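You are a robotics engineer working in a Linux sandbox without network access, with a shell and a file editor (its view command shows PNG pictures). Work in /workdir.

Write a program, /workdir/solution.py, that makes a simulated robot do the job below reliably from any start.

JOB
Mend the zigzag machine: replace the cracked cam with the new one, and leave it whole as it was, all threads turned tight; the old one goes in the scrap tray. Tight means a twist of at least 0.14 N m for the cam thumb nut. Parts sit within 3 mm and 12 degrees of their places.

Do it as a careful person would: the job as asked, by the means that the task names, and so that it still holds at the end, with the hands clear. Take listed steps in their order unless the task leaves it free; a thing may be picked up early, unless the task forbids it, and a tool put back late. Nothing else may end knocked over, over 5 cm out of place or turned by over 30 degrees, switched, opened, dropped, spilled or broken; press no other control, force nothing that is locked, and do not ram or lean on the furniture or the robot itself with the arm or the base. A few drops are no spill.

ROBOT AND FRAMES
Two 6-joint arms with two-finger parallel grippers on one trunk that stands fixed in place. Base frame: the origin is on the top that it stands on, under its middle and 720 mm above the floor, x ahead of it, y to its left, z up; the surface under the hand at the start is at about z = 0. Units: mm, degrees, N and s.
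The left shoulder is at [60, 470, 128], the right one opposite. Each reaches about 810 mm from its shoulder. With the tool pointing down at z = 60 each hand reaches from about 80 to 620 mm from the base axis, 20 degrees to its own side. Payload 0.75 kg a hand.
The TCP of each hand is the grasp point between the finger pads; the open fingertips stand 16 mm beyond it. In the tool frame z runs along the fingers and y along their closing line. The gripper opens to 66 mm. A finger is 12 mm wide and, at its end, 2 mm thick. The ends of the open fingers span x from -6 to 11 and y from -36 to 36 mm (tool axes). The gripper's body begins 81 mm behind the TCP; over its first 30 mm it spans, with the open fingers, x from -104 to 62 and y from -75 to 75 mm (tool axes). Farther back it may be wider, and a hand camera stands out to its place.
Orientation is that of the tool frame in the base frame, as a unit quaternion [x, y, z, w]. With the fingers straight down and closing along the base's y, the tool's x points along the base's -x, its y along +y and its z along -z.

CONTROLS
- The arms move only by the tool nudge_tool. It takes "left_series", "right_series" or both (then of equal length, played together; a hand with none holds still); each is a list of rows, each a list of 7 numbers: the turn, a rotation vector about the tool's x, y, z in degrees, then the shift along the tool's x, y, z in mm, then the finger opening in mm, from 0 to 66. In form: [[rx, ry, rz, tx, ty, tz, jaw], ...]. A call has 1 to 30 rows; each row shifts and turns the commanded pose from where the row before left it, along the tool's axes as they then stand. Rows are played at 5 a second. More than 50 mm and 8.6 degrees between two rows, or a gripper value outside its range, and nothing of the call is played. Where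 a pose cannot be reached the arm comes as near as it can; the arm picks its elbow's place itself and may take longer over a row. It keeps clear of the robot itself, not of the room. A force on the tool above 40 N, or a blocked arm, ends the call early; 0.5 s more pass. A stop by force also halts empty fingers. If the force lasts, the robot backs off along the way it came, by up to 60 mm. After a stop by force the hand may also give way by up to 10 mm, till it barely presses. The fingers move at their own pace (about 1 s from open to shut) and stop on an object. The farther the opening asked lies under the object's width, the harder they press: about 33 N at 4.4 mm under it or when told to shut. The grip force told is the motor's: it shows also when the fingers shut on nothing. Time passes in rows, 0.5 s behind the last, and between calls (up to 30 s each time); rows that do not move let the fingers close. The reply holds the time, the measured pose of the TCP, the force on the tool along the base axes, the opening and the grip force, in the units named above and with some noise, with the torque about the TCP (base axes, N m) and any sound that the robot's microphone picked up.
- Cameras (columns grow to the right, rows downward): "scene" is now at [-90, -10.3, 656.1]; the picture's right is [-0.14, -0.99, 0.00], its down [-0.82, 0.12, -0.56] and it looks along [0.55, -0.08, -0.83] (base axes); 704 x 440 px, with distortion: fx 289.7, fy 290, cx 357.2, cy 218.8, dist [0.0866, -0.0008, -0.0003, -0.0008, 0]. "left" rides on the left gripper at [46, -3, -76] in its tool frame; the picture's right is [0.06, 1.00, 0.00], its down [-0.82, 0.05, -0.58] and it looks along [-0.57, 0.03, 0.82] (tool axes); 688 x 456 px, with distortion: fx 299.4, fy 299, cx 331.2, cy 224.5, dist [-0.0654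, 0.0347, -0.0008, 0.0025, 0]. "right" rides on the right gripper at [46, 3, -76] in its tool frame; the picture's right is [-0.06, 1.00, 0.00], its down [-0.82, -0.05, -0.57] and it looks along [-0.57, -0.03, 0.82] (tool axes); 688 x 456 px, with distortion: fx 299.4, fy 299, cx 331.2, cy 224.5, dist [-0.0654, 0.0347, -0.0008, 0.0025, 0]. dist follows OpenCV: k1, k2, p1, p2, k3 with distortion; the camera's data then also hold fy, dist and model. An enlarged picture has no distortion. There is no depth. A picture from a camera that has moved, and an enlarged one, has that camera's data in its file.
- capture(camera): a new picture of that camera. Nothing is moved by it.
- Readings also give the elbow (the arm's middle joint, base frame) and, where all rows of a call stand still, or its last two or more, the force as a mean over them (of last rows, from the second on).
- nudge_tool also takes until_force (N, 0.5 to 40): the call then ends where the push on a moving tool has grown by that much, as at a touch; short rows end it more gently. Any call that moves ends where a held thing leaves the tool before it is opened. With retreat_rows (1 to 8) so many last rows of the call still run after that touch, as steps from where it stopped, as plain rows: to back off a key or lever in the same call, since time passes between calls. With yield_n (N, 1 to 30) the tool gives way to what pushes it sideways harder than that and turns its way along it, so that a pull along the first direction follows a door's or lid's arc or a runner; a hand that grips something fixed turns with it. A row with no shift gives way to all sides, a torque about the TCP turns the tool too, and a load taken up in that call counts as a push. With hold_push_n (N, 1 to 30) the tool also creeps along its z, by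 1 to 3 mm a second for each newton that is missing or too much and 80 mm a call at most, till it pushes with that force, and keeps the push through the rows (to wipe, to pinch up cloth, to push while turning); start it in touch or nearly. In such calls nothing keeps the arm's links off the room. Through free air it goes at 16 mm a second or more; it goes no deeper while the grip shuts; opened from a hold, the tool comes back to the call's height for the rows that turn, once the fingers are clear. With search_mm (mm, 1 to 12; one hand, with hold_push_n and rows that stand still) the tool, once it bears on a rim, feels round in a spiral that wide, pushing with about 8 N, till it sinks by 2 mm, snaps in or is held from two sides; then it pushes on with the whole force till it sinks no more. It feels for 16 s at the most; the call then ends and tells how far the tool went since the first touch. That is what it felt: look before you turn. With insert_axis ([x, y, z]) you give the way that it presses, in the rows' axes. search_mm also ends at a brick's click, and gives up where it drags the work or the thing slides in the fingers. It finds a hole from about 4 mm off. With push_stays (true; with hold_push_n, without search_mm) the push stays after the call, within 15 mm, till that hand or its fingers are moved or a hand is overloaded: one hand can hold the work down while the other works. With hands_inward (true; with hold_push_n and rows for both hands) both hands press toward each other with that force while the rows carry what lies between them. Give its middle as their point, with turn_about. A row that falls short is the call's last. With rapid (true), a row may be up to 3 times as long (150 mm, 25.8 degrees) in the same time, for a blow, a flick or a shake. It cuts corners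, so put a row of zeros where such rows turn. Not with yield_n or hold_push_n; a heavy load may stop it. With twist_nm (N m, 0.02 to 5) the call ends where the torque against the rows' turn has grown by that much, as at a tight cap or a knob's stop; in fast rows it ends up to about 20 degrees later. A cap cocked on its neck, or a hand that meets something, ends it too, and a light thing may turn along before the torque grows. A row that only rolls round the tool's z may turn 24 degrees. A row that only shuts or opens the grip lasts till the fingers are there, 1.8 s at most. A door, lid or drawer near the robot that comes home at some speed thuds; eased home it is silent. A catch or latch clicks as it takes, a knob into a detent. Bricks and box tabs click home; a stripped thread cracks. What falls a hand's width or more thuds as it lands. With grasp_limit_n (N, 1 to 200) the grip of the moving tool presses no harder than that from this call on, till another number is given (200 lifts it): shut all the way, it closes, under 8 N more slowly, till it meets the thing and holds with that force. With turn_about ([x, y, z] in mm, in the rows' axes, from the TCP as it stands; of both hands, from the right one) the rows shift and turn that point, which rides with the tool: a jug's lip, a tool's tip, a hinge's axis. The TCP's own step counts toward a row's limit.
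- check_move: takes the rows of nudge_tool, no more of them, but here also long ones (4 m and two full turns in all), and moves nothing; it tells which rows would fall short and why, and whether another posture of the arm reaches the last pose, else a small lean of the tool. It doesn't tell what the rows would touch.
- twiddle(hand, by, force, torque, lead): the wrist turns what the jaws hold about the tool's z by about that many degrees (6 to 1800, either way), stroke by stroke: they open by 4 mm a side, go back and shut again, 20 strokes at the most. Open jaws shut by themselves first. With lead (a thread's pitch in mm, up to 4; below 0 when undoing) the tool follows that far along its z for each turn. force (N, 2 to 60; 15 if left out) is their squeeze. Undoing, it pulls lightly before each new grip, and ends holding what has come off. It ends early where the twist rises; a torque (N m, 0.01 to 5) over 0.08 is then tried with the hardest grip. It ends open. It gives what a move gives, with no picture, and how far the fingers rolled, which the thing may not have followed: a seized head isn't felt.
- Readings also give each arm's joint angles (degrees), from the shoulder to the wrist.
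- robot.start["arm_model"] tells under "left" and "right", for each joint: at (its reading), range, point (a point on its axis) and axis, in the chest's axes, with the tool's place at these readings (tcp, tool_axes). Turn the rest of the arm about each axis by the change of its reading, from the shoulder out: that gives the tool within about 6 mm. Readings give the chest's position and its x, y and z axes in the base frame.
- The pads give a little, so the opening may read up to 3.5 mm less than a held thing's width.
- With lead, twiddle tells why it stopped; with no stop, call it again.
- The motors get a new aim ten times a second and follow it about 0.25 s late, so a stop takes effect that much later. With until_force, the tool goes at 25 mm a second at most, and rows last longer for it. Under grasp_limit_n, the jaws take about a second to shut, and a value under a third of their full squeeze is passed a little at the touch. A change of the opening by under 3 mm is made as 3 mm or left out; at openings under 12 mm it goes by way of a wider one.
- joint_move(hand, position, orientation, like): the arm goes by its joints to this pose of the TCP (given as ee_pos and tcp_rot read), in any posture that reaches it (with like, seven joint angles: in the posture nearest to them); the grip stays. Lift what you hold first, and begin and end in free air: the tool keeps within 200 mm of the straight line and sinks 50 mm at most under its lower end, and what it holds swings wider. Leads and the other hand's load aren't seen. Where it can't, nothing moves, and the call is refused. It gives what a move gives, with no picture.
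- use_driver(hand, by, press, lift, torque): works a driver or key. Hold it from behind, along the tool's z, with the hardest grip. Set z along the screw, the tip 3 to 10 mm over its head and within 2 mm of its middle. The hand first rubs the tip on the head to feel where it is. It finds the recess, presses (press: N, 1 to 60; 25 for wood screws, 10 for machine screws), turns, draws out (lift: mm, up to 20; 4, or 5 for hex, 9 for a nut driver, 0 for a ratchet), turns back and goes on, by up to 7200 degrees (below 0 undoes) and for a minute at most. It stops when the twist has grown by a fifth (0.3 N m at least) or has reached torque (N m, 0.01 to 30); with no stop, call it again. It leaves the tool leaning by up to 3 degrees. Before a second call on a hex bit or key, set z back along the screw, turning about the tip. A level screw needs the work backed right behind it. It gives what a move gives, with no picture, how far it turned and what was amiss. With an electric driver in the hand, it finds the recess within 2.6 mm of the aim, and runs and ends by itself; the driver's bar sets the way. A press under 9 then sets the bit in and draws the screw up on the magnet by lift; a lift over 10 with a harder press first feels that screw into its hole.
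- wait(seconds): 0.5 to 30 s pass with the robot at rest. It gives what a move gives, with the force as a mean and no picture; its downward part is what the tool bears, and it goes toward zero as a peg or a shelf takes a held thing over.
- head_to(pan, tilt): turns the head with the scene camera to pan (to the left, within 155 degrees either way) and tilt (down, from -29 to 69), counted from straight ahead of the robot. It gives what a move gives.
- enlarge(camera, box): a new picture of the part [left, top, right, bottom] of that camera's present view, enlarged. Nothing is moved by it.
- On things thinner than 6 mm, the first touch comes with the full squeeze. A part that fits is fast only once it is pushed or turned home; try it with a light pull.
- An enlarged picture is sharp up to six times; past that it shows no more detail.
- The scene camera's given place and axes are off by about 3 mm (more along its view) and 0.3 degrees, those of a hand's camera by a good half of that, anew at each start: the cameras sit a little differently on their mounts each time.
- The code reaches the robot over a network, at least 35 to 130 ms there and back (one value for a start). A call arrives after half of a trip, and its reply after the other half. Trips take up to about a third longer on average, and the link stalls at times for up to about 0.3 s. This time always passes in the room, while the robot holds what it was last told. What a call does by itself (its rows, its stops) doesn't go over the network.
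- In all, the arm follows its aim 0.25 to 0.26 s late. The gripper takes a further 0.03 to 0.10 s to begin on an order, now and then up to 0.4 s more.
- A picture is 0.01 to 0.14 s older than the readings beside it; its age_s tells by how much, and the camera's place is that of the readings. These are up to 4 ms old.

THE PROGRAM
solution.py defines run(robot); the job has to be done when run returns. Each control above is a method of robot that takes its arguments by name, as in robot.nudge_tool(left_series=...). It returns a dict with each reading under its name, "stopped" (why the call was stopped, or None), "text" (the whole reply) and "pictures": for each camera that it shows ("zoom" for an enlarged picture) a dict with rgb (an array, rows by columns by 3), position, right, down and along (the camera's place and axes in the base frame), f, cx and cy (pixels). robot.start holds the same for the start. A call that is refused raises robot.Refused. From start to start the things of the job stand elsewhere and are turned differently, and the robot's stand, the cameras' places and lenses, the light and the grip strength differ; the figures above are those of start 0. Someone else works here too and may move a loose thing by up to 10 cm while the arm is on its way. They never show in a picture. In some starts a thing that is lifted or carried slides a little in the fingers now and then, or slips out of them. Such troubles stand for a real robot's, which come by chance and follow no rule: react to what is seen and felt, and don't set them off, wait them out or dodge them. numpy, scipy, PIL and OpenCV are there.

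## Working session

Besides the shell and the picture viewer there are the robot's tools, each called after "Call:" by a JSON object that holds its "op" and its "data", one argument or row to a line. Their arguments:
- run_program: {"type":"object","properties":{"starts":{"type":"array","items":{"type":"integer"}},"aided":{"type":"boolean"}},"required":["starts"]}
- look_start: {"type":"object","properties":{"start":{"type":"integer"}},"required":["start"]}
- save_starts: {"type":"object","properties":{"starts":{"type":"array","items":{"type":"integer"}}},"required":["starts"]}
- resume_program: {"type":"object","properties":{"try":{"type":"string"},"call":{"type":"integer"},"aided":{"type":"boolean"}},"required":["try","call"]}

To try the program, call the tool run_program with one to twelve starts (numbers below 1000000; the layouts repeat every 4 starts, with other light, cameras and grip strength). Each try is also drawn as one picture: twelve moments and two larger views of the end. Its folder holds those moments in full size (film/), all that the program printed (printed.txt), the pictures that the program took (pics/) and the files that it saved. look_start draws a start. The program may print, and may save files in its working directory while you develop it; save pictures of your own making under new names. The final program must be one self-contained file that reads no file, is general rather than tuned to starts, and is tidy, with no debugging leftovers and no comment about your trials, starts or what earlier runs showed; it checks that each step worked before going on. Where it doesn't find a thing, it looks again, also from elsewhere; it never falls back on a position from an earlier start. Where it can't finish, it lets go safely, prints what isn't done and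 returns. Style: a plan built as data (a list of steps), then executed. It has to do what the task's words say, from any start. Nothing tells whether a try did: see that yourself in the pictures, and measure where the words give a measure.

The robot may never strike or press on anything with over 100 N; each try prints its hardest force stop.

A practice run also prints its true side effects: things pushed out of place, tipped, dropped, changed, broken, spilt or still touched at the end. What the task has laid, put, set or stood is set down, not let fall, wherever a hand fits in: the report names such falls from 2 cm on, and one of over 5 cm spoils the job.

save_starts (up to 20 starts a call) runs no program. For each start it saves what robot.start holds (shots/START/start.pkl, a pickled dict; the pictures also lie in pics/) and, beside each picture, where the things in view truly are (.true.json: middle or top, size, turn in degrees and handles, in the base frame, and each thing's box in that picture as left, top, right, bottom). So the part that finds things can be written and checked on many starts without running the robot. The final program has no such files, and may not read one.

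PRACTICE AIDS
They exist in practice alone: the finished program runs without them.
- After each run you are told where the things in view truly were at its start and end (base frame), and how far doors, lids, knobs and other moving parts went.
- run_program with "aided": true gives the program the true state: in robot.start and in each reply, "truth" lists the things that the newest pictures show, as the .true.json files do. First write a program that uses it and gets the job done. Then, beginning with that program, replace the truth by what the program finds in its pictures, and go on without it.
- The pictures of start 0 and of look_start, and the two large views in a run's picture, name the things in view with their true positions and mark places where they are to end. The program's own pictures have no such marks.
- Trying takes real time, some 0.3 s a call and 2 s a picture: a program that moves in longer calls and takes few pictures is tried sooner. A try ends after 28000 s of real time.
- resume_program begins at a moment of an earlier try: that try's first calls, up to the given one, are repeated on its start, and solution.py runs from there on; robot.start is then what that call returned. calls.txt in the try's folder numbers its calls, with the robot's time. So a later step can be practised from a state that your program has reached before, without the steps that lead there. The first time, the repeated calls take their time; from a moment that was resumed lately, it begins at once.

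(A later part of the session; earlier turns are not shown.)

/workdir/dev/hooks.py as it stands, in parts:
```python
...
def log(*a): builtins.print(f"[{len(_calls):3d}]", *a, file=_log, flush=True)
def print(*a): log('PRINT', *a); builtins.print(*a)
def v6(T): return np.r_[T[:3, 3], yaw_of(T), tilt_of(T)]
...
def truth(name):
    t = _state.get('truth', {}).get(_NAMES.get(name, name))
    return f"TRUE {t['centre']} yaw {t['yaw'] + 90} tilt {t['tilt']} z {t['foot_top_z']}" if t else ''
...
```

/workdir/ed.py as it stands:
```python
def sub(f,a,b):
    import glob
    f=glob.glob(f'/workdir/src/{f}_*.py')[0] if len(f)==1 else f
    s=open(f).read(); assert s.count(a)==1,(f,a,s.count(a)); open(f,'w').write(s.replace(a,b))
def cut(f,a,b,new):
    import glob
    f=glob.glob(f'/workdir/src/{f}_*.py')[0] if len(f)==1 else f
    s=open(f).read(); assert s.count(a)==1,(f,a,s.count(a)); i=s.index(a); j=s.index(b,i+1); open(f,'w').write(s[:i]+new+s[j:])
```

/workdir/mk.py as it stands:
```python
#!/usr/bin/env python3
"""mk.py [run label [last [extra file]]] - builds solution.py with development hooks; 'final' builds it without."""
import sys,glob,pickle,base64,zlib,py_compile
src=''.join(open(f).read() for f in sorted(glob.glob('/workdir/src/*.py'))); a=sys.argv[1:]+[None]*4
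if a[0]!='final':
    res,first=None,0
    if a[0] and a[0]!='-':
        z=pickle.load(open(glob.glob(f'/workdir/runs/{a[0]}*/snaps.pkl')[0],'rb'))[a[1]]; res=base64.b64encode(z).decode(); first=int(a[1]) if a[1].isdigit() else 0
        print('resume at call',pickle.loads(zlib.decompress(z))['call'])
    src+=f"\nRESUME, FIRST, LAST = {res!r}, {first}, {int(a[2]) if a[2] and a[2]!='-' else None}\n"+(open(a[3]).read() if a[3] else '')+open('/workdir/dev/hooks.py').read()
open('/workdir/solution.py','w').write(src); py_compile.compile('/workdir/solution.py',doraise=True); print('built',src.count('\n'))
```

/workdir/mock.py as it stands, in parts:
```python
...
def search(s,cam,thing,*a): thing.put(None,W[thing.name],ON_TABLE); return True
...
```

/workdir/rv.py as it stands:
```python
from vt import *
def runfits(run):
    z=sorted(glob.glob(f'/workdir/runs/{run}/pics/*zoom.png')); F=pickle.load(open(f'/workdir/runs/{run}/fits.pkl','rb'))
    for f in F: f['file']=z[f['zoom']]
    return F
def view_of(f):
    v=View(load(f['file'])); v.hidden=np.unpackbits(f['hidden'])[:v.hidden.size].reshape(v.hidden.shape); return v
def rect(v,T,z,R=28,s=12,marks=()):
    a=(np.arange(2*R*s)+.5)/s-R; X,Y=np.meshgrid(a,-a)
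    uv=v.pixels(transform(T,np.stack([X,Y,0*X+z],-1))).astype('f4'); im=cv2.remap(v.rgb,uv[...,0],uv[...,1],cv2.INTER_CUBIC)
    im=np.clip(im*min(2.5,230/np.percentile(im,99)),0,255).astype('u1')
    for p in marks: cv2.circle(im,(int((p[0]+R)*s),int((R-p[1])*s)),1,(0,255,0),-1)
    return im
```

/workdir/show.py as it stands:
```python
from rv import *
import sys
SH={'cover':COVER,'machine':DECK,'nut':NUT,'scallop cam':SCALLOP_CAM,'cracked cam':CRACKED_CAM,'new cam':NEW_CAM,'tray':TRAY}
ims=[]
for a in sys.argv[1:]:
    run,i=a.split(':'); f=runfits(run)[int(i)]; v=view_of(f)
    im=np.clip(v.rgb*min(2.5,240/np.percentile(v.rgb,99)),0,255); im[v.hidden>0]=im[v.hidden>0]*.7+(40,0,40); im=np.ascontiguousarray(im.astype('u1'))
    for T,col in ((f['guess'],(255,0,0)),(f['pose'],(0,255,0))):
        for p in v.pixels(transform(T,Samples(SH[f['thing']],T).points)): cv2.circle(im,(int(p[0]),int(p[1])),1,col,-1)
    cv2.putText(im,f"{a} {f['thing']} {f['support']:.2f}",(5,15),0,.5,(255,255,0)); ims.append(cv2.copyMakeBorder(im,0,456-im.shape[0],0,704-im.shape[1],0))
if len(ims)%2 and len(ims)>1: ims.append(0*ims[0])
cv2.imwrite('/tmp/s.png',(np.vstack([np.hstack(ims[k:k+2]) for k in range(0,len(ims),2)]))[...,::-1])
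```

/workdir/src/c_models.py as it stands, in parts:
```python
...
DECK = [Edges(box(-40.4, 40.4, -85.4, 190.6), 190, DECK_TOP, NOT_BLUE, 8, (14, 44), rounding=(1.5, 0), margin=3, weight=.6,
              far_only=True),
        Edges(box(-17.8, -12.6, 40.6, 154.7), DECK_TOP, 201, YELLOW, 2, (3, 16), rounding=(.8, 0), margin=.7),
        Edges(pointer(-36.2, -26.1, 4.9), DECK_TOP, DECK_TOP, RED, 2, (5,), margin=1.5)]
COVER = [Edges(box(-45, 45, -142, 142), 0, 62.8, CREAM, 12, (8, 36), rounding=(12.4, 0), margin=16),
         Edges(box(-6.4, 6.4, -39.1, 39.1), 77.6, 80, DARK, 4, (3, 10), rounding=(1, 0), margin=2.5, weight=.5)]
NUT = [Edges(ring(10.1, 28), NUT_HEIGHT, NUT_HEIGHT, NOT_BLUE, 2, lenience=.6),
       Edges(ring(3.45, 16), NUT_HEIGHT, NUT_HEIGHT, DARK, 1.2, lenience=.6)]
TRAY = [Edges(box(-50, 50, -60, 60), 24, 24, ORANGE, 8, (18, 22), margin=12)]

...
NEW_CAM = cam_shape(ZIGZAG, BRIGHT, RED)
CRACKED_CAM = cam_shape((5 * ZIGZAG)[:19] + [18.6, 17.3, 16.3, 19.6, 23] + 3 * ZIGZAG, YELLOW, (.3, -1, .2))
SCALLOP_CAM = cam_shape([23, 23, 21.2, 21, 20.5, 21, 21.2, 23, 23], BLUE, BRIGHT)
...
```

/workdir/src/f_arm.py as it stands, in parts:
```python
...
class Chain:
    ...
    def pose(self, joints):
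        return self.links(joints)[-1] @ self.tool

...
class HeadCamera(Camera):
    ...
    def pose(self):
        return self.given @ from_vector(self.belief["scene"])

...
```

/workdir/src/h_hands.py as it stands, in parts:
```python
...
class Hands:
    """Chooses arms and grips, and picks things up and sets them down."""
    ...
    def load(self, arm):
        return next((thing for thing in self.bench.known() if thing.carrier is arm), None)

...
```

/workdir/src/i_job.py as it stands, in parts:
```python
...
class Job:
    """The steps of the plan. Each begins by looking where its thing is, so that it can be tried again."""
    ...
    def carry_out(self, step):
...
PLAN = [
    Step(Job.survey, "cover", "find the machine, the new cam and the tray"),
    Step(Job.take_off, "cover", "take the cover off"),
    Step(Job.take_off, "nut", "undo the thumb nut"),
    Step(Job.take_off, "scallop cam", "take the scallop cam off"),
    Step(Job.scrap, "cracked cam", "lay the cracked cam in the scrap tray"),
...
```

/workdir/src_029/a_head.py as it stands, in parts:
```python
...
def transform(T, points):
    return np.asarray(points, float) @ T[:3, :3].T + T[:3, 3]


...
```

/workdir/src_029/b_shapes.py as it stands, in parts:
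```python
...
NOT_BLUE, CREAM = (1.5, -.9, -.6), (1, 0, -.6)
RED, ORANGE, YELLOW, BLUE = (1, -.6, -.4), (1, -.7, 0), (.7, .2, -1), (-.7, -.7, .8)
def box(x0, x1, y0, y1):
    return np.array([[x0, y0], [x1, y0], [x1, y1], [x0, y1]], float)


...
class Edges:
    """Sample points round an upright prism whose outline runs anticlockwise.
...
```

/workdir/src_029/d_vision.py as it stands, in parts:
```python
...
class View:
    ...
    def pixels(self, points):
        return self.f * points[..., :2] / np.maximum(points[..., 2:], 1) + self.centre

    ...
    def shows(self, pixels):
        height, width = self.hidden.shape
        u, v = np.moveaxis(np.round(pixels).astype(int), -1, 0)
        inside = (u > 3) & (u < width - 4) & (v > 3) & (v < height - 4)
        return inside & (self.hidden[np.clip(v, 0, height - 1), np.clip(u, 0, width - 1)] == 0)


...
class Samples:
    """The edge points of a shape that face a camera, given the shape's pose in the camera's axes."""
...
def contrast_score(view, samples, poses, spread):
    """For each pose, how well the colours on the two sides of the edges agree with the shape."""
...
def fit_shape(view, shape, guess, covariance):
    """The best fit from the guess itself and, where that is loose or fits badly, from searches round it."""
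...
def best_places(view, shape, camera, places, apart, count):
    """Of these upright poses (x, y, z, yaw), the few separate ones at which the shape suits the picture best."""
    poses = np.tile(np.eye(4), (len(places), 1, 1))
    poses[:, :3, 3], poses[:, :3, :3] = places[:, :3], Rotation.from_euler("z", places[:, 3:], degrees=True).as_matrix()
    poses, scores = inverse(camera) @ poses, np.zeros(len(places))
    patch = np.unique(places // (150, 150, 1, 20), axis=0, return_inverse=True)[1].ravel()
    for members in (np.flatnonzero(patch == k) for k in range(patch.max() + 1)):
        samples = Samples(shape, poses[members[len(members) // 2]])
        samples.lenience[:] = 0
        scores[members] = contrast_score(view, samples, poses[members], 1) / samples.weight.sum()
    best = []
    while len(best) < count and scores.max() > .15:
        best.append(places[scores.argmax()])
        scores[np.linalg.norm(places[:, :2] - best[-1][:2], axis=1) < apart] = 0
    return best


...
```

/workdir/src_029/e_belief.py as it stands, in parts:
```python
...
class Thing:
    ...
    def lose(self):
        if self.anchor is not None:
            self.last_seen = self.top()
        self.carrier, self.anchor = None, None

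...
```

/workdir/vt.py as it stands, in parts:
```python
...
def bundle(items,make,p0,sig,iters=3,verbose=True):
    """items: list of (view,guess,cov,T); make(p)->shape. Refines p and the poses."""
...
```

View /tmp/s.png

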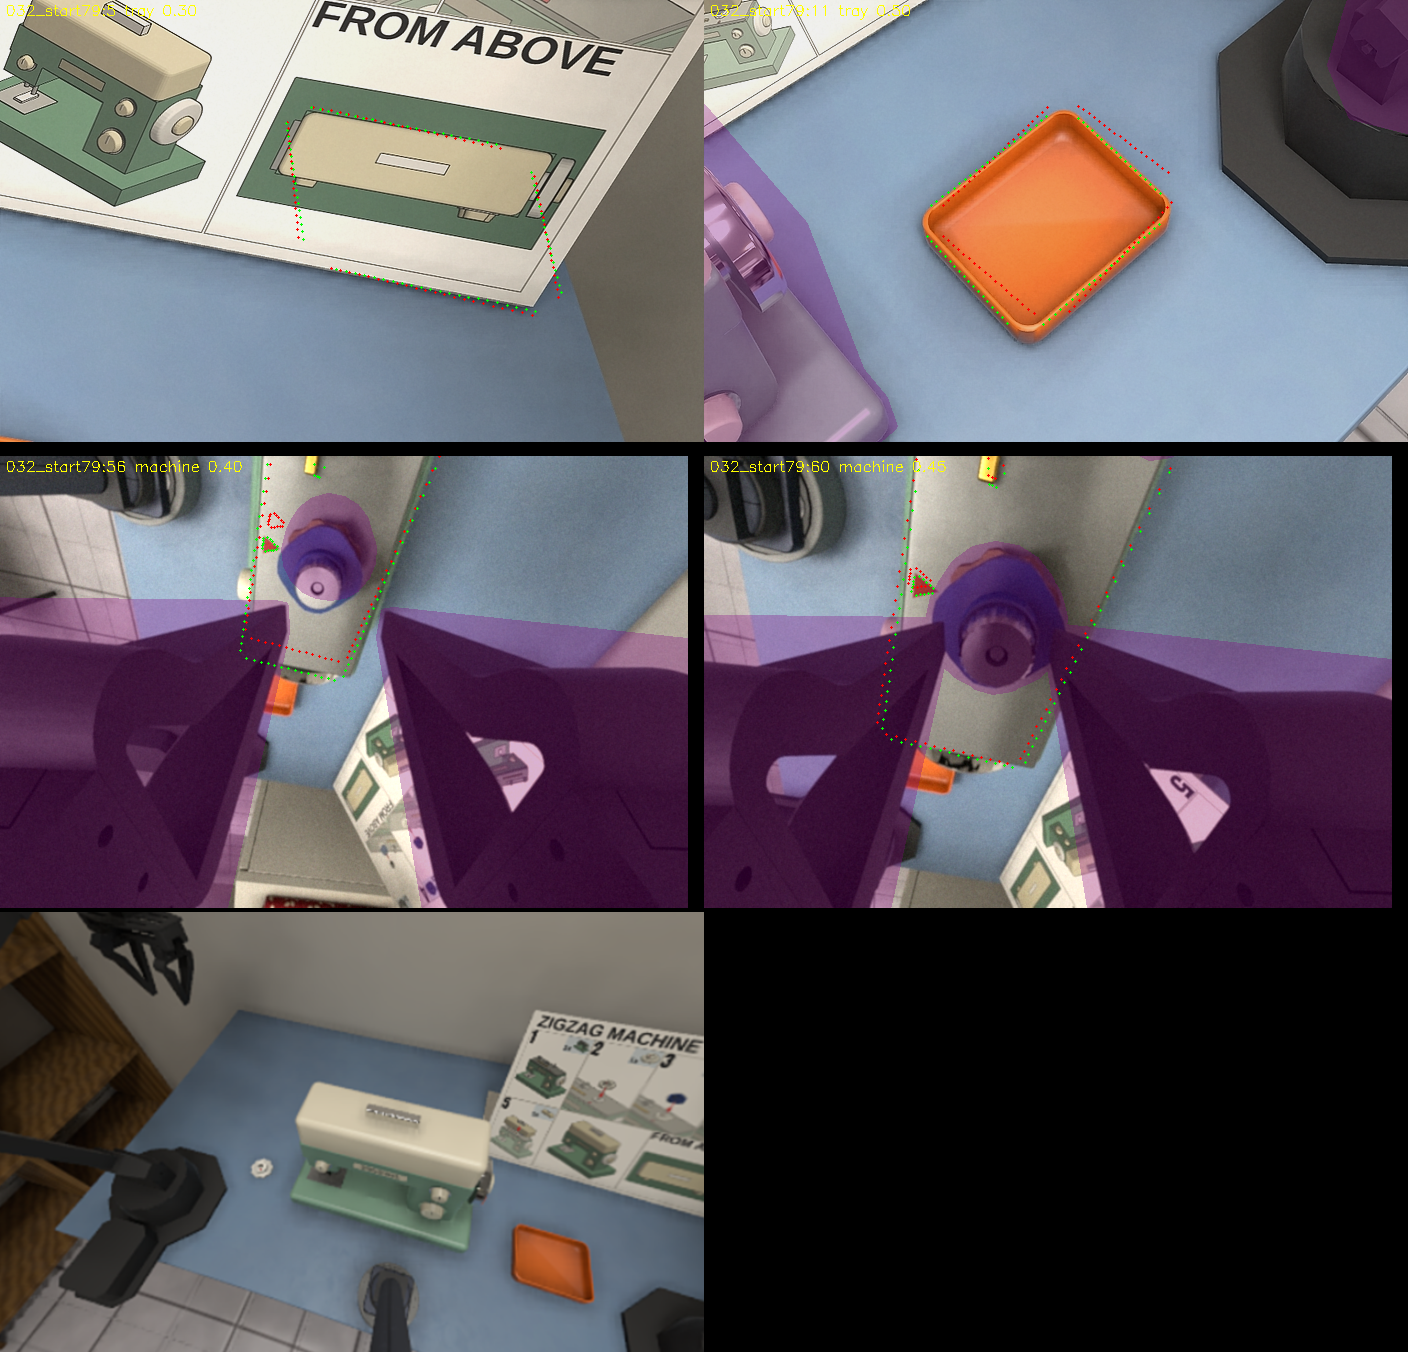

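```bash
cd /workdir && head -9 runs/032_start79/log.txt | cut -c1-260; sed -n '37,41p;48p;50p;52,62p' runs/032_start79/log.txt | cut -c1-260; echo; head -8 runs/032_start78/log.txt | cut -c1-260; python3 show.py 032_start79:0 032_start79:1 032_start79:2 032_start79:3
```

```text
[  0] === SNAP 0 call 0
[  0] === STEP 0 find the machine, the new cam and the tray t 0.0 cpu 1
[  8]   see#0 cover by scene: ok  sup 0.95 n 109 sh [0.94 1.  ] step [-8.6  8.1  2.2  0.  -0.   0.2] m2 1.6 -> [198.3  54.7 190. ] yaw 0.2 tilt 0.0 TRUE [195.0, 57.0, 230.0] yaw 0.0 tilt 0 z [190.0, 270.0]
[ 11]   see#1 cover by scene: ok  sup 0.92 n 106 sh [0.91 1.  ] step [ 0.7  0.4 -0.  -0.   0.  -0. ] m2 0.1 -> [198.7  55.  190. ] yaw 0.2 tilt 0.0 TRUE [195.0, 57.0, 230.0] yaw 0.0 tilt 0 z [190.0, 270.0]
[ 13]   see#3 new cam by scene: ok  sup 0.91 n 56 sh [0.86 1.   1.  ] step [-0.1 -0.1  0.2  0.  -0.   1.2] m2 0.1 -> [167.7 315.8   0. ] yaw 25.2 tilt 0.0 TRUE [165.0, 320.0, 8.0] yaw 25.0 tilt 0 z [0.0, 16.0]
[ 15]   see#4 tray by scene: ok  sup 0.68 n 54 sh [0.68] step [ 3.   1.2  1.8 -0.4  0.  -6. ] m2 4.3  TRUE [145.0, -260.0, 13.0] yaw 0.0 tilt 0 z [0.0, 25.0]
[ 16]   see#5 tray by scene: BAD sup 0.30 n 24 sh [0.3] step [ 2.6 -2.  -2.2  0.2  0.4  2. ] m2 4.1  TRUE [145.0, -260.0, 13.0] yaw 0.0 tilt 0 z [0.0, 25.0]
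[ 17]   see#6 tray by scene: ok  sup 0.64 n 51 sh [0.64] step [ -6.1 -23.5   1.9  -0.4   0.1  -6. ] m2 16.9  TRUE [145.0, -260.0, 13.0] yaw 0.0 tilt 0 z [0.0, 25.0]
[ 18]   see#7 tray by scene: BAD sup 0.54 n 43 sh [0.54] step [ 2.1 25.2 -5.9  0.4  0.8  3. ] m2 29.2  TRUE [145.0, -260.0, 13.0] yaw 0.0 tilt 0 z [0.0, 25.0]
[ 63]   see#32 tray by left: BAD sup 0.17 n 6 sh [0.17] step [ -6.4 -36.   16.6  -4.3   0.5   4.3] m2 2.2  TRUE [145.0, -260.0, 13.0] yaw 0.0 tilt 0 z [0.0, 25.0]
[ 64]   see#33 tray by left: ok  sup 0.78 n 57 sh [0.78] step [-54.  -22.5   8.4  -2.4   3.  -22.6] m2 10.4 -> [-44.8 215.9  -0. ] yaw -82.9 tilt 0.0 TRUE [145.0, -260.0, 13.0] yaw 0.0 tilt 0 z [0.0, 25.0]
[ 65]   l glide t=102 tips [296.6 468.8 309.9] miss [-3.5 -1.7  2.3] [-0.1 -0.7 -0.5] q [  2 -20  92   2 111  -4] F [-2.6, -1.3, -2.3] jaw 66.0/0.1
[ 66] === SNAP 1 call 66
[ 66] === STEP 1 take the cover off t 103.2 cpu 73
[ 75]   see#40 tray by scene: ok  sup 0.65 n 52 sh [0.65] step [-2.1  1.7  1.9 -0.4  0.  -6.1] m2 4.6  TRUE [145.0, -260.0, 13.0] yaw 0.0 tilt 0 z [0.0, 25.0]
[ 77]   see#42 tray by scene: ok  sup 0.69 n 55 sh [0.69] step [ -6.  -23.5   2.3  -0.5   0.1  -6. ] m2 18.0  TRUE [145.0, -260.0, 13.0] yaw 0.0 tilt 0 z [0.0, 25.0]
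[ 79]   see#44 cover by scene: ok  sup 0.92 n 106 sh [0.91 1.  ] step [ 0.4  0.1  0.1 -0.   0.  -0. ] m2 0.2 -> [198.9  55.2 190. ] yaw 0.1 tilt 0.0 TRUE [195.0, 57.0, 230.0] yaw 0.0 tilt 0 z [190.0, 270.0]
[ 80] choose cover (np.float64(4.8), 'left', 'az', -90, 'lean', 10, array([508., 432.,   0.,  30.,   0.])) cpu 0.0
[ 81]   l glide t=129 tips [200.5  54.9 317.8] miss [1.5 2.8 2.8] [ 0.  -0.2  0.4] q [ 72  14  52   5 108 -22] F [-2.6, 11.0, -8.9] jaw 43.9/0.1
[ 82]   l trim t=130 tips [199.9  52.1 316.3] miss [0.9 0.  1.3] [-0.4  0.   0.3] q [ 72  14  52   6 107 -22] F [0.8, -0.7, 3.6] jaw 43.9/0.1
[ 83]   see#45 cover by left: BAD sup 0.67 n 44 sh [0.65 0.73] step [28.3 -6.2  6.7 -2.3 -0.1  7.5] m2 43.3  TRUE [195.0, 57.0, 230.0] yaw 0.0 tilt 0 z [190.0, 270.0]
[ 84]   see#46 cover by left: ok  sup 0.84 n 54 sh [0.88 0.7 ] step [31.3 -7.1  5.5 -2.8 -3.6  9.1] m2 19.8 -> [201.4  53.9 190.3] yaw 10.5 tilt 1.7 TRUE [195.0, 57.0, 230.0] yaw 0.0 tilt 0 z [190.0, 270.0]
[ 85]   l glide t=136 tips [200.1  51.4 281. ] miss [-0.  -0.2 -1.9] [ 0.2 -0.  -0.4] q [ 71  10  64   1  96 -16] F [4.0, -12.0, 6.3] jaw 43.9/0.0
[ 86]   see#47 cover by left: ok  sup 0.82 n 49 sh [0.92 0.5 ] step [-1.3 -3.9  0.7 -0.9 -0.1 -0.5] m2 11.3 -> [202.   53.  189.6] yaw 8.6 tilt 2.2 TRUE [195.0, 57.0, 230.0] yaw 0.0 tilt 0 z [190.0, 270.0]
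[ 87]   l glide t=138 tips [201.8  51.8 254.4] miss [ 1.4  0.5 -0.8] [ 0.2 -0.1  0.2] q [ 71   9  71   1  90 -16] F [4.5, -11.9, 4.9] jaw 43.9/0.0
[ 88]   l trim t=139 tips [201.7  51.8 254.5] miss [ 1.3  0.5 -0.7] [ 0.2 -0.1  0.2] q [ 71   9  70   1  90 -16] F [1.4, -2.0, -1.5] jaw 43.9/0.0
[ 89]   l trim t=140 tips [201.6  51.8 254.7] miss [ 1.2  0.5 -0.5] [ 0.3 -0.1  0.1] q [ 71   9  70   1  90 -16] F [-0.8, 1.1, -2.8] jaw 43.9/0.0

[  0] === SNAP 0 call 0
[  0] === STEP 0 find the machine, the new cam and the tray t 0.0 cpu 1
[  8]   see#0 cover by scene: ok  sup 1.00 n 114 sh [1. 1.] step [ -8.7 -11.4  -2.2  -0.    0.   -0. ] m2 2.3 -> [197.4  56.8 190. ] yaw 0.0 tilt 0.0 TRUE [195.0, 57.0, 230.0] yaw 0.0 tilt 0 z [190.0, 270.0]
[ 11]   see#1 cover by scene: ok  sup 1.00 n 114 sh [1. 1.] step [ 0.3  1.  -0.   0.  -0.1  0. ] m2 0.1 -> [197.4  57.3 190. ] yaw -0.0 tilt 0.1 TRUE [195.0, 57.0, 230.0] yaw 0.0 tilt 0 z [190.0, 270.0]
[ 13]   see#3 new cam by scene: ok  sup 0.91 n 56 sh [0.86 1.   1.  ] step [-0.1 -0.   0.1 -0.  -0.   0.9] m2 0.0 -> [167.9 318.7   0. ] yaw 24.9 tilt 0.0 TRUE [165.0, 320.0, 8.0] yaw 25.0 tilt 0 z [0.0, 16.0]
[ 15]   see#4 tray by scene: ok  sup 0.95 n 76 sh [0.95] step [ 1.8 -2.   0.2 -0.  -0.   5.9] m2 0.7 -> [ 146.9 -261.2    0. ] yaw -0.2 tilt 0.0 TRUE [145.0, -260.0, 13.0] yaw 0.0 tilt 0 z [0.0, 25.0]
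[ 15] === SNAP 1 call 15
[ 15] === STEP 1 take the cover off t 10.1 cpu 21
```

View /tmp/s.png

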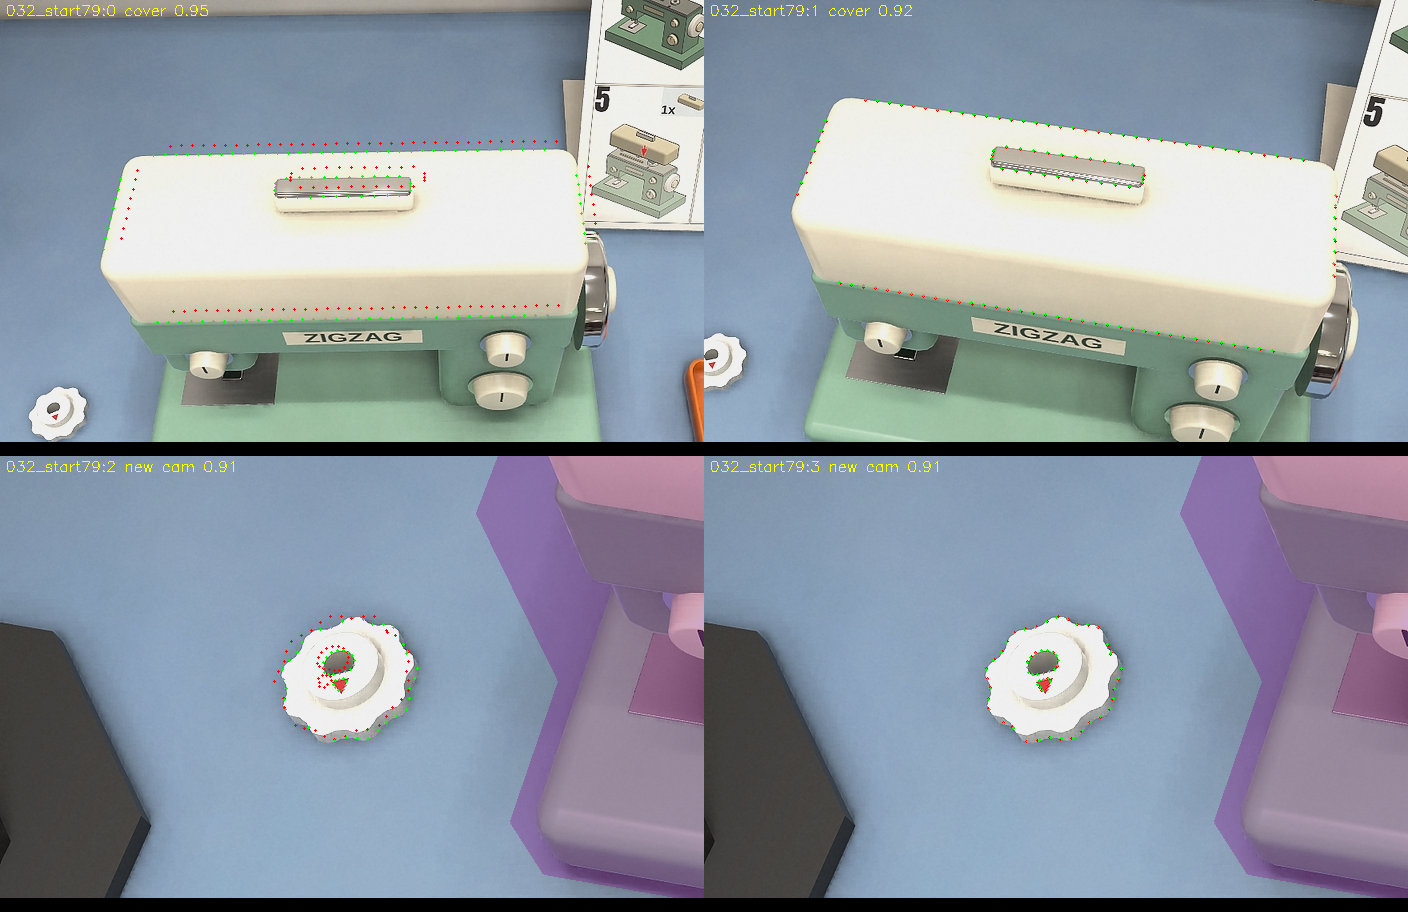

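```bash
cd /workdir && cat vt.py | head -12; cat > margins.py <<'EOF'
"""support and contrast of logged fits, true and false"""
import os; os.environ['OMP_NUM_THREADS']='1'; os.environ['OPENBLAS_NUM_THREADS']='1'
from rv import *
import re,sys,collections,multiprocessing as mp
cv2.setNumThreads(1)
SH={'cover':COVER,'machine':DECK,'nut':NUT,'scallop cam':SCALLOP_CAM,'cracked cam':CRACKED_CAM,'new cam':NEW_CAM,'tray':TRAY}
def rows(run):
    F=runfits(run); out=[]
    for l in open(f'/workdir/runs/{run}/log.txt'):
        m=re.search(r'see#(\d+) ',l)
        if not m: continue
        f=F[int(m[1])]; t=re.search(r'TRUE (\[.*?\]) yaw (\S+) tilt (\S+)',l); P=(f['world']@f['pose'])[:3,3]
        if t: c=np.array(eval(t[1])); true=np.linalg.norm(P[:2]-c[:2])<(14 if f['camera']=='scene' else 40) and float(t[3])<25 and abs(P[2]-c[2])<60
        else: true=None
        v=view_of(f); S=Samples(SH[f['thing']][:1],f['pose']); S.lenience[:]=0; at=v.pixels(transform(f['pose'],S.points))
        con=contrast_score(v,S,f['pose'][None],.6)[0]/max(v.shows(at)@S.weight,1)
        out.append(dict(run=run,n=int(m[1]),thing=f['thing'],cam=f['camera'],on='hand' if f['held'] else f['on'],sup=f['support'],con=con,true=true,good=f['good'],used='->' in l))
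    return out
if __name__=='__main__':
    runs=[os.path.basename(d) for r in sys.argv[1:] for d in sorted(glob.glob(f'/workdir/runs/{r}_start*')) if os.path.exists(d+'/fits.pkl')]
    pickle.dump(sum(mp.Pool(2).map(rows,runs,1),[]),open('/tmp/margins.pkl','wb'))
EOF
time python3 margins.py 026 027 028 029 032 && python3 - <<'EOF'
import pickle,collections,numpy as np
R=pickle.load(open('/tmp/margins.pkl','rb')); G=collections.defaultdict(list)
for r in R: G[r['thing'],'head' if r['cam']=='scene' else 'hand',r['on'] or 'table',r['true'] is not False].append(r)
for k in sorted(G,key=str):
    g=G[k]; s=np.array([r['sup'] for r in g]); c=np.array([r['con'] for r in g])
    if k[3]: 
        g=[r for r in g if not r['run'].startswith('028') and r['run']!='032_start79']
        if not g: continue
        s=np.array([r['sup'] for r in g]); c=np.array([r['con'] for r in g])
        print(f"{str(k):52s} n {len(g):4d} sup 0/2/10/50% {np.percentile(s,[0,2,10,50]).round(2)} con {np.percentile(c,[0,2,10,50]).round(2)}")
    else: print(f"{str(k):52s} n {len(g):4d}      FALSE sup 50/90/100% {np.percentile(s,[50,90,100]).round(2)} con {np.percentile(c,[50,90,100]).round(2)}")
EOF
```

```text
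from tl import *
import os
for f in('a_head','b_shapes','c_models','d_vision'):
    if os.path.exists(f'/workdir/src/{f}.py'): exec(open(f'/workdir/src/{f}.py').read())
def overlay(view,shape,T,s=1,crop=None):
    im=cv2.resize(view.rgb.astype('u1'),None,fx=s,fy=s,interpolation=cv2.INTER_CUBIC)
    S=Samples(shape,T); shown,found,off,n=nearest_edges(view,S,T,2.5); U=view.pixels(transform(T,S.points))
    for u,a,b,o in zip(U,shown,found,off):
        if abs(u).max()<3000: cv2.circle(im,tuple(int(v) for v in (u+.5)*s),1,(0,255,0) if b and abs(o)<1.5 else (255,0,255) if a else (90,90,0),-1)
    return im
def bundle(items,make,p0,sig,iters=3,verbose=True):
    """items: list of (view,guess,cov,T); make(p)->shape. Refines p and the poses."""
('cover', 'hand', 'hand', True)                      n  333 sup 0/2/10/50% [0.11 0.82 0.89 0.94] con [0.64 0.8  0.86 0.94]
('cover', 'hand', 'machine', True)                   n  147 sup 0/2/10/50% [0.48 0.78 0.82 0.91] con [0.6  0.68 0.73 0.81]
('cover', 'hand', 'table', True)                     n  200 sup 0/2/10/50% [0.71 0.83 0.88 0.91] con [0.68 0.71 0.74 0.8 ]
('cover', 'head', 'hand', True)                      n  138 sup 0/2/10/50% [0.82 0.84 0.87 0.91] con [0.63 0.69 0.75 0.86]
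('cover', 'head', 'machine', True)                   n  152 sup 0/2/10/50% [0.36 0.37 0.93 0.97] con [-0.07  0.01  0.93  0.95]
('cover', 'head', 'table', True)                     n  393 sup 0/2/10/50% [0.91 0.91 0.91 0.99] con [0.89 0.9  0.94 0.98]
('cracked cam', 'hand', 'hand', True)                n   94 sup 0/2/10/50% [0.86 0.87 0.89 0.93] con [-0.5  -0.49 -0.47  0.18]
('cracked cam', 'hand', 'machine', True)             n  145 sup 0/2/10/50% [0.51 0.62 0.9  0.94] con [0.76 0.83 0.87 0.95]
('cracked cam', 'hand', 'table', False)              n    7      FALSE sup 50/90/100% [0.59 0.64 0.65] con [0.9  0.98 1.  ]
('cracked cam', 'hand', 'table', True)               n   47 sup 0/2/10/50% [0.84 0.86 0.87 0.89] con [-0.38 -0.38 -0.37 -0.34]
('cracked cam', 'head', 'machine', True)             n   48 sup 0/2/10/50% [0.92 0.92 0.92 0.92] con [0.97 0.97 0.97 0.97]
('cracked cam', 'head', 'table', False)              n   18      FALSE sup 50/90/100% [0.42 0.49 0.51] con [0.93 0.98 1.  ]
('cracked cam', 'head', 'table', True)               n  294 sup 0/2/10/50% [0.89 0.89 0.91 0.91] con [-0.41 -0.41 -0.4  -0.38]
('machine', 'hand', 'table', True)                   n  939 sup 0/2/10/50% [0.75 0.79 0.84 0.94] con [0.18 0.39 0.46 0.58]
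('machine', 'head', 'table', True)                   n  348 sup 0/2/10/50% [0.   0.96 0.98 0.99] con [0.02 0.65 0.68 0.77]
('new cam', 'hand', 'hand', True)                    n  277 sup 0/2/10/50% [0.47 0.88 0.92 0.96] con [0.05 0.14 0.25 0.51]
('new cam', 'hand', 'table', True)                   n  143 sup 0/2/10/50% [0.   0.79 0.96 0.98] con [-0.04  0.51  0.69  0.88]
('new cam', 'head', 'machine', True)                 n   50 sup 0/2/10/50% [0.08 0.09 0.92 0.93] con [-0.09 -0.02  0.83  0.9 ]
('new cam', 'head', 'table', True)                   n  293 sup 0/2/10/50% [0.84 0.86 0.88 0.91] con [0.69 0.69 0.71 0.76]
('nut', 'hand', 'hand', True)                        n  330 sup 0/2/10/50% [0.42 0.89 0.94 0.97] con [-0.34 -0.21 -0.07  0.07]
('nut', 'hand', 'machine', True)                     n  964 sup 0/2/10/50% [0.6  0.85 0.89 0.95] con [-0.15 -0.09 -0.01  0.12]
('nut', 'hand', 'table', True)                       n  195 sup 0/2/10/50% [0.   0.   0.98 1.  ] con [-0.01  0.01  0.85  0.93]
('nut', 'head', 'machine', True)                     n  103 sup 0/2/10/50% [0.39 0.41 0.85 0.93] con [0.   0.   0.56 0.63]
('nut', 'head', 'table', False)                      n    2      FALSE sup 50/90/100% [0. 0. 0.] con [0. 0. 0.]
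('nut', 'head', 'table', True)                       n  246 sup 0/2/10/50% [0.86 0.91 0.93 0.98] con [0.69 0.71 0.73 0.77]
('scallop cam', 'hand', 'hand', True)                n  369 sup 0/2/10/50% [0.84 0.93 0.95 0.97] con [0.76 0.81 0.87 0.95]
('scallop cam', 'hand', 'machine', True)             n  141 sup 0/2/10/50% [0.8  0.96 0.98 1.  ] con [0.85 0.88 0.89 0.96]
('scallop cam', 'hand', 'table', False)              n    6      FALSE sup 50/90/100% [0.56 0.72 0.84] con [0.96 0.99 1.  ]
('scallop cam', 'hand', 'table', True)               n  189 sup 0/2/10/50% [0.   0.91 0.95 0.97] con [-0.05  0.89  0.97  1.  ]
('scallop cam', 'head', 'machine', True)             n   99 sup 0/2/10/50% [0.25 0.3  1.   1.  ] con [-0.4  -0.38  1.    1.  ]
('scallop cam', 'head', 'table', True)               n  149 sup 0/2/10/50% [0.96 0.98 0.98 1.  ] con [1. 1. 1. 1.]
('tray', 'hand', 'table', True)                      n   47 sup 0/2/10/50% [1. 1. 1. 1.] con [0.88 0.88 0.9  0.92]
('tray', 'head', 'table', True)                      n  535 sup 0/2/10/50% [0.76 0.8  0.9  0.99] con [0.99 0.99 1.   1.  ]
real	1m16.086s
user	1m54.205s
sys	0m11.214s
```

```bash
cd /workdir && sed -n 11,40p vt.py; python3 - <<'EOF'
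from rv import *
ims=[]
for run in ('032_start79','032_start78','032_start70'):
    F=[f for f in runfits(run) if f['thing']=='tray' and f['good']]
    for f in (F[0],[g for g in F if g['camera']=='right'][0]):
        v=view_of(f); c=v.pixels(transform(f['pose'],[0,0,15])).astype(int); im=cv2.copyMakeBorder(v.rgb.astype('u1'),200,200,200,200,0)
        ims.append(im[c[1]:c[1]+400,c[0]:c[0]+400])
cv2.imwrite('/tmp/s.png',np.vstack([np.hstack(ims[0::2]),np.hstack(ims[1::2])])[...,::-1])
EOF
```

```text
def bundle(items,make,p0,sig,iters=3,verbose=True):
    """items: list of (view,guess,cov,T); make(p)->shape. Refines p and the poses."""
    names=list(sig); p=dict(p0); Ts=[it[3] for it in items]
    for it in range(iters):
        A=np.diag([1/sig[k]**2 for k in names]); b=-A@np.array([p[k]-p0[k] for k in names]); res=[]
        shape=make(p); var=[make({**p,k:p[k]+.02}) for k in names]
        for i,(view,guess,cov,_) in enumerate(items):
            fit=Fit(view,shape,guess,cov,to_vector(inverse(guess)@Ts[i])); T=Ts[i]=fit.pose
            S=Samples(shape,T); shown,found,off,n=nearest_edges(view,S,T,3)
            X=transform(T,S.points); pull=(view.f/X[:,2:]*np.c_[n,-(n*X[:,:2]).sum(1)/X[:,2]])@T[:3,:3]
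            J=np.c_[pull,np.radians(np.cross(S.points,pull))]; eye=inverse(T)[:3,3]; K=[]
            for v in var:
                pts=[e.seen_from(eye)[0] for e in v]; d=(np.array([pts[g][k] for g,k in zip(S.group,S.number)])-S.points)/.02
                d[abs(d).max(1)>5]=0; K.append((pull*d).sum(1))
            K=np.array(K).T; w=found*S.weight/(1+(off/1.2)**2)**2*4; Wi=np.linalg.inv(cov)
            H=np.linalg.inv(J.T@(J*w[:,None])+Wi); B=K.T@(J*w[:,None])
            A+=K.T@(K*w[:,None])-B@H@B.T; b+=K.T@(w*off)-B@H@(J.T@(w*off)-Wi@fit.step); res.append((fit.support,np.median(abs(off[found]))))
        d=np.linalg.solve(A,b)
        for k,x in zip(names,d): p[k]+=float(x)
        if verbose and it==iters-1: print({k:(round(p[k],2),round(float(s),2)) for k,s in zip(names,np.sqrt(np.diag(np.linalg.inv(A))))},'support,res',np.mean(res,0),'min',np.min(res,0))
    return p,Ts
def undist(c):
    c=dict(c)
    if 'dist' in c:
        K=np.array([[c['f'],0,c['cx']],[0,c['fy'],c['cy']],[0,0,1]]); K2=K.copy(); K2[1,1]=c['f']
        c['rgb']=cv2.undistort(c['rgb'],K,np.array(c['dist'],float),None,K2)
    return c
def camcov(T,st,sr):
    "covariance, in the object's axes, of camera errors"
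    J=derivative(lambda x:inverse(from_vector(x))@T,np.zeros(6)); return J@np.diag([st**2]*3+[sr**2]*3)@J.T
```

View /tmp/s.png

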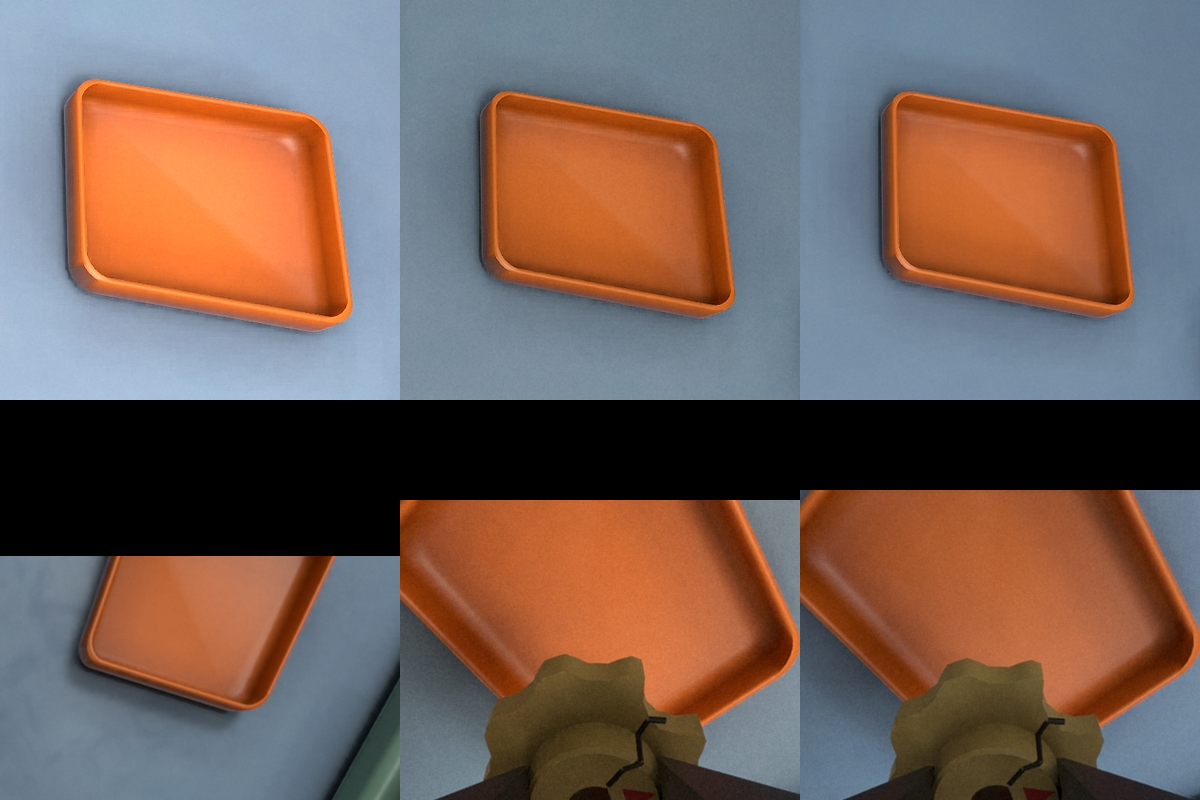

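```bash
cd /workdir && cat > /tmp/t.py <<'EOF'
import os; os.environ['OMP_NUM_THREADS']='1'; os.environ['OPENBLAS_NUM_THREADS']='1'
import sys; sys.path.insert(0,'/workdir')
from rv import *
items=[];hand=[];false=[]
for d in sorted(glob.glob('/workdir/runs/02[679]_start*')+glob.glob('/workdir/runs/032_start*')):
    run=os.path.basename(d); F=[f for f in runfits(run) if f['thing']=='tray']
    ok=lambda f:np.linalg.norm((f['world']@f['pose'])[:2,3]-(145,-260))<15
    f=next(f for f in F if ok(f)); items.append((view_of(f),f['guess'],f['S'],f['pose']))
    hand+=[(view_of(f),f['guess'],f['S'],f['pose']) for f in F if ok(f) and f['camera']!='scene'][:1]
    false+=[(view_of(f),f['guess'],f['S'],f['pose']) for f in F if np.linalg.norm((f['world']@f['pose'])[:2,3]-(145,-260))>100]
print(len(items),len(hand),len(false))
for name,cue,len_ in (('orange',ORANGE,0),('notblue',NOT_BLUE,0),('r-b',(1,0,-1),0),('orange+len',ORANGE,.4),('r-b+len',(1,0,-1),.4)):
    make=lambda p:[Edges(box(-p['a'],p['a'],-p['b'],p['b']),p['z0'],p['z1'],cue,8,(18,22),lenience=len_,margin=12,rounding=(1,p['r']))]
    p,_=bundle(items[::3]+hand[::3],make,dict(a=50,b=60,z0=1,z1=25,r=2),dict(a=.5,b=.5,z0=4,r=2),4,False); sh=make(p)
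    out=[[fit_shape(v,sh,g,S) for v,g,S,_ in I] for I in (items,hand,false[::2])]
    print(name,{k:round(x,1) for k,x in p.items()},*[np.percentile([f.support for f in o],q).round(2) for o,q in zip(out,([0,10,50],[0,10,50],[50,90,100]))],flush=True)
EOF
time python3 /tmp/t.py
```

```text
48 48 54
orange {'a': 49.8, 'b': 59.8, 'z0': 2.0, 'z1': 25, 'r': 3.0} [0.99 1.   1.  ] [1. 1. 1.] [0.32 0.42 0.48]
notblue {'a': 49.8, 'b': 59.5, 'z0': 2.9, 'z1': 25, 'r': 2.1} [0.78 0.78 0.82] [1. 1. 1.] [0.31 0.42 0.52]
r-b {'a': 49.7, 'b': 59.6, 'z0': 2.8, 'z1': 25, 'r': 2.4} [0.78 0.78 0.79] [1. 1. 1.] [0.32 0.4  0.48]
orange+len {'a': 50.1, 'b': 60.5, 'z0': 4.0, 'z1': 25, 'r': 3.1} [0.78 0.96 1.  ] [0.88 0.97 1.  ] [0.42 0.62 0.69]
r-b+len {'a': 49.8, 'b': 60.6, 'z0': 1.5, 'z1': 25, 'r': 4.3} [0.96 1.   1.  ] [0.89 0.93 1.  ] [0.42 0.6  0.69]
real	8m34.097s
user	7m40.449s
sys	0m53.546s
```

```bash
cd /workdir && python3 - <<'EOF'
from ed import *
sub('c','TRAY = [Edges(box(-50, 50, -60, 60), 24, 24, ORANGE, 8, (18, 22), margin=12)]','TRAY = [Edges(box(-49.8, 49.8, -59.8, 59.8), 2, 25, ORANGE, 8, (18, 22), rounding=(1, 3), margin=12)]')
sub('d','        samples.lenience[:] = 0\n','        samples.lenience *= places[0, 2] > 0  # against the table, the colours have to follow their cue\n')
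EOF
cat > dev/t9.py <<'EOF'

def experiment(robot):
    job = Job(robot); b = job.bench; cam = b.things['cracked cam']; cam.lose()
    job.carry_out(PLAN[0]); print('found', v6(cam.pose()) if cam.anchor is not None else None, truth(cam.name))
EOF
./mk.py 032_start78 9 - dev/t9.py
```

```text
resume at call 475
built 1682
```

Call:
{"op": "resume_program", "data": {
  "try": "032_start78",
  "call": 475,
  "aided": true
}}

```text
start 78: the program ran to its end; ended at 713 s after 17 calls; force stops 0; side effects: none; picture: runs/033_start78/film.png
truly, at the start (base frame, mm): new cam middle [165.0, 320.0, 8.0], turned -65.0 degrees; top cover middle [195.0, 57.0, 230.0], turned -90.0 degrees; scrap tray top [145.0, -260.0, 4.0], turned -90.0 degrees; leaflet middle [464.0, -315.0, 133.0], turned -74.0 degrees; fabric bolt middle [360.0, -800.0, 203.0], turned -91.0 degrees; scrap tray middle [145.0, -260.0, 13.0], turned -90.0 degrees
truly, at the end (base frame, mm): top cover middle [195.0, 57.0, 230.0], turned -90.0 degrees; cracked cam middle [151.0, -258.0, 12.0], turned -112.0 degrees; scrap tray top [145.0, -260.0, 4.0], turned -90.0 degrees; leaflet middle [464.0, -315.0, 133.0], turned -74.0 degrees; fabric bolt middle [360.0, -800.0, 203.0], turned -91.0 degrees; scrap tray middle [145.0, -260.0, 13.0], turned -90.0 degrees
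found [ 150.72 -257.21    4.08  -21.59    0.05] TRUE [151.0, -258.0, 12.0] yaw -22.0 tilt 0 z [4.0, 20.0]
```

```bash
cd /workdir && cat > dev/t10.py <<'EOF'

def experiment(robot):
    job = Job(robot); b = job.bench; old = Hands.grips_on
    kind = int(round(robot.start['head pan, tilt'][0] * 10 + robot.start['pictures']['scene']['rgb'].sum())) % 3
    print('variant', ['right arm', 'steepest leans', 'steep leans'][kind])
    def grips_on(self, thing, leans=None):
        if kind and not leans and thing is not b.nut: leans = ((40, 30) if thing is b.cover else (36, 24))[kind - 1:][:1]
        moves = old(self, thing, leans)
        return ([m for m in moves if m.arm.side == 'right'] or moves) if kind == 0 else (moves or old(self, thing))
    Hands.grips_on = grips_on
    for step in PLAN:
        if not job.carry_out(step): return print('NOT done', step.text)
    print('Done')
EOF
./mk.py - - - dev/t10.py
```

```text
built 1691
```

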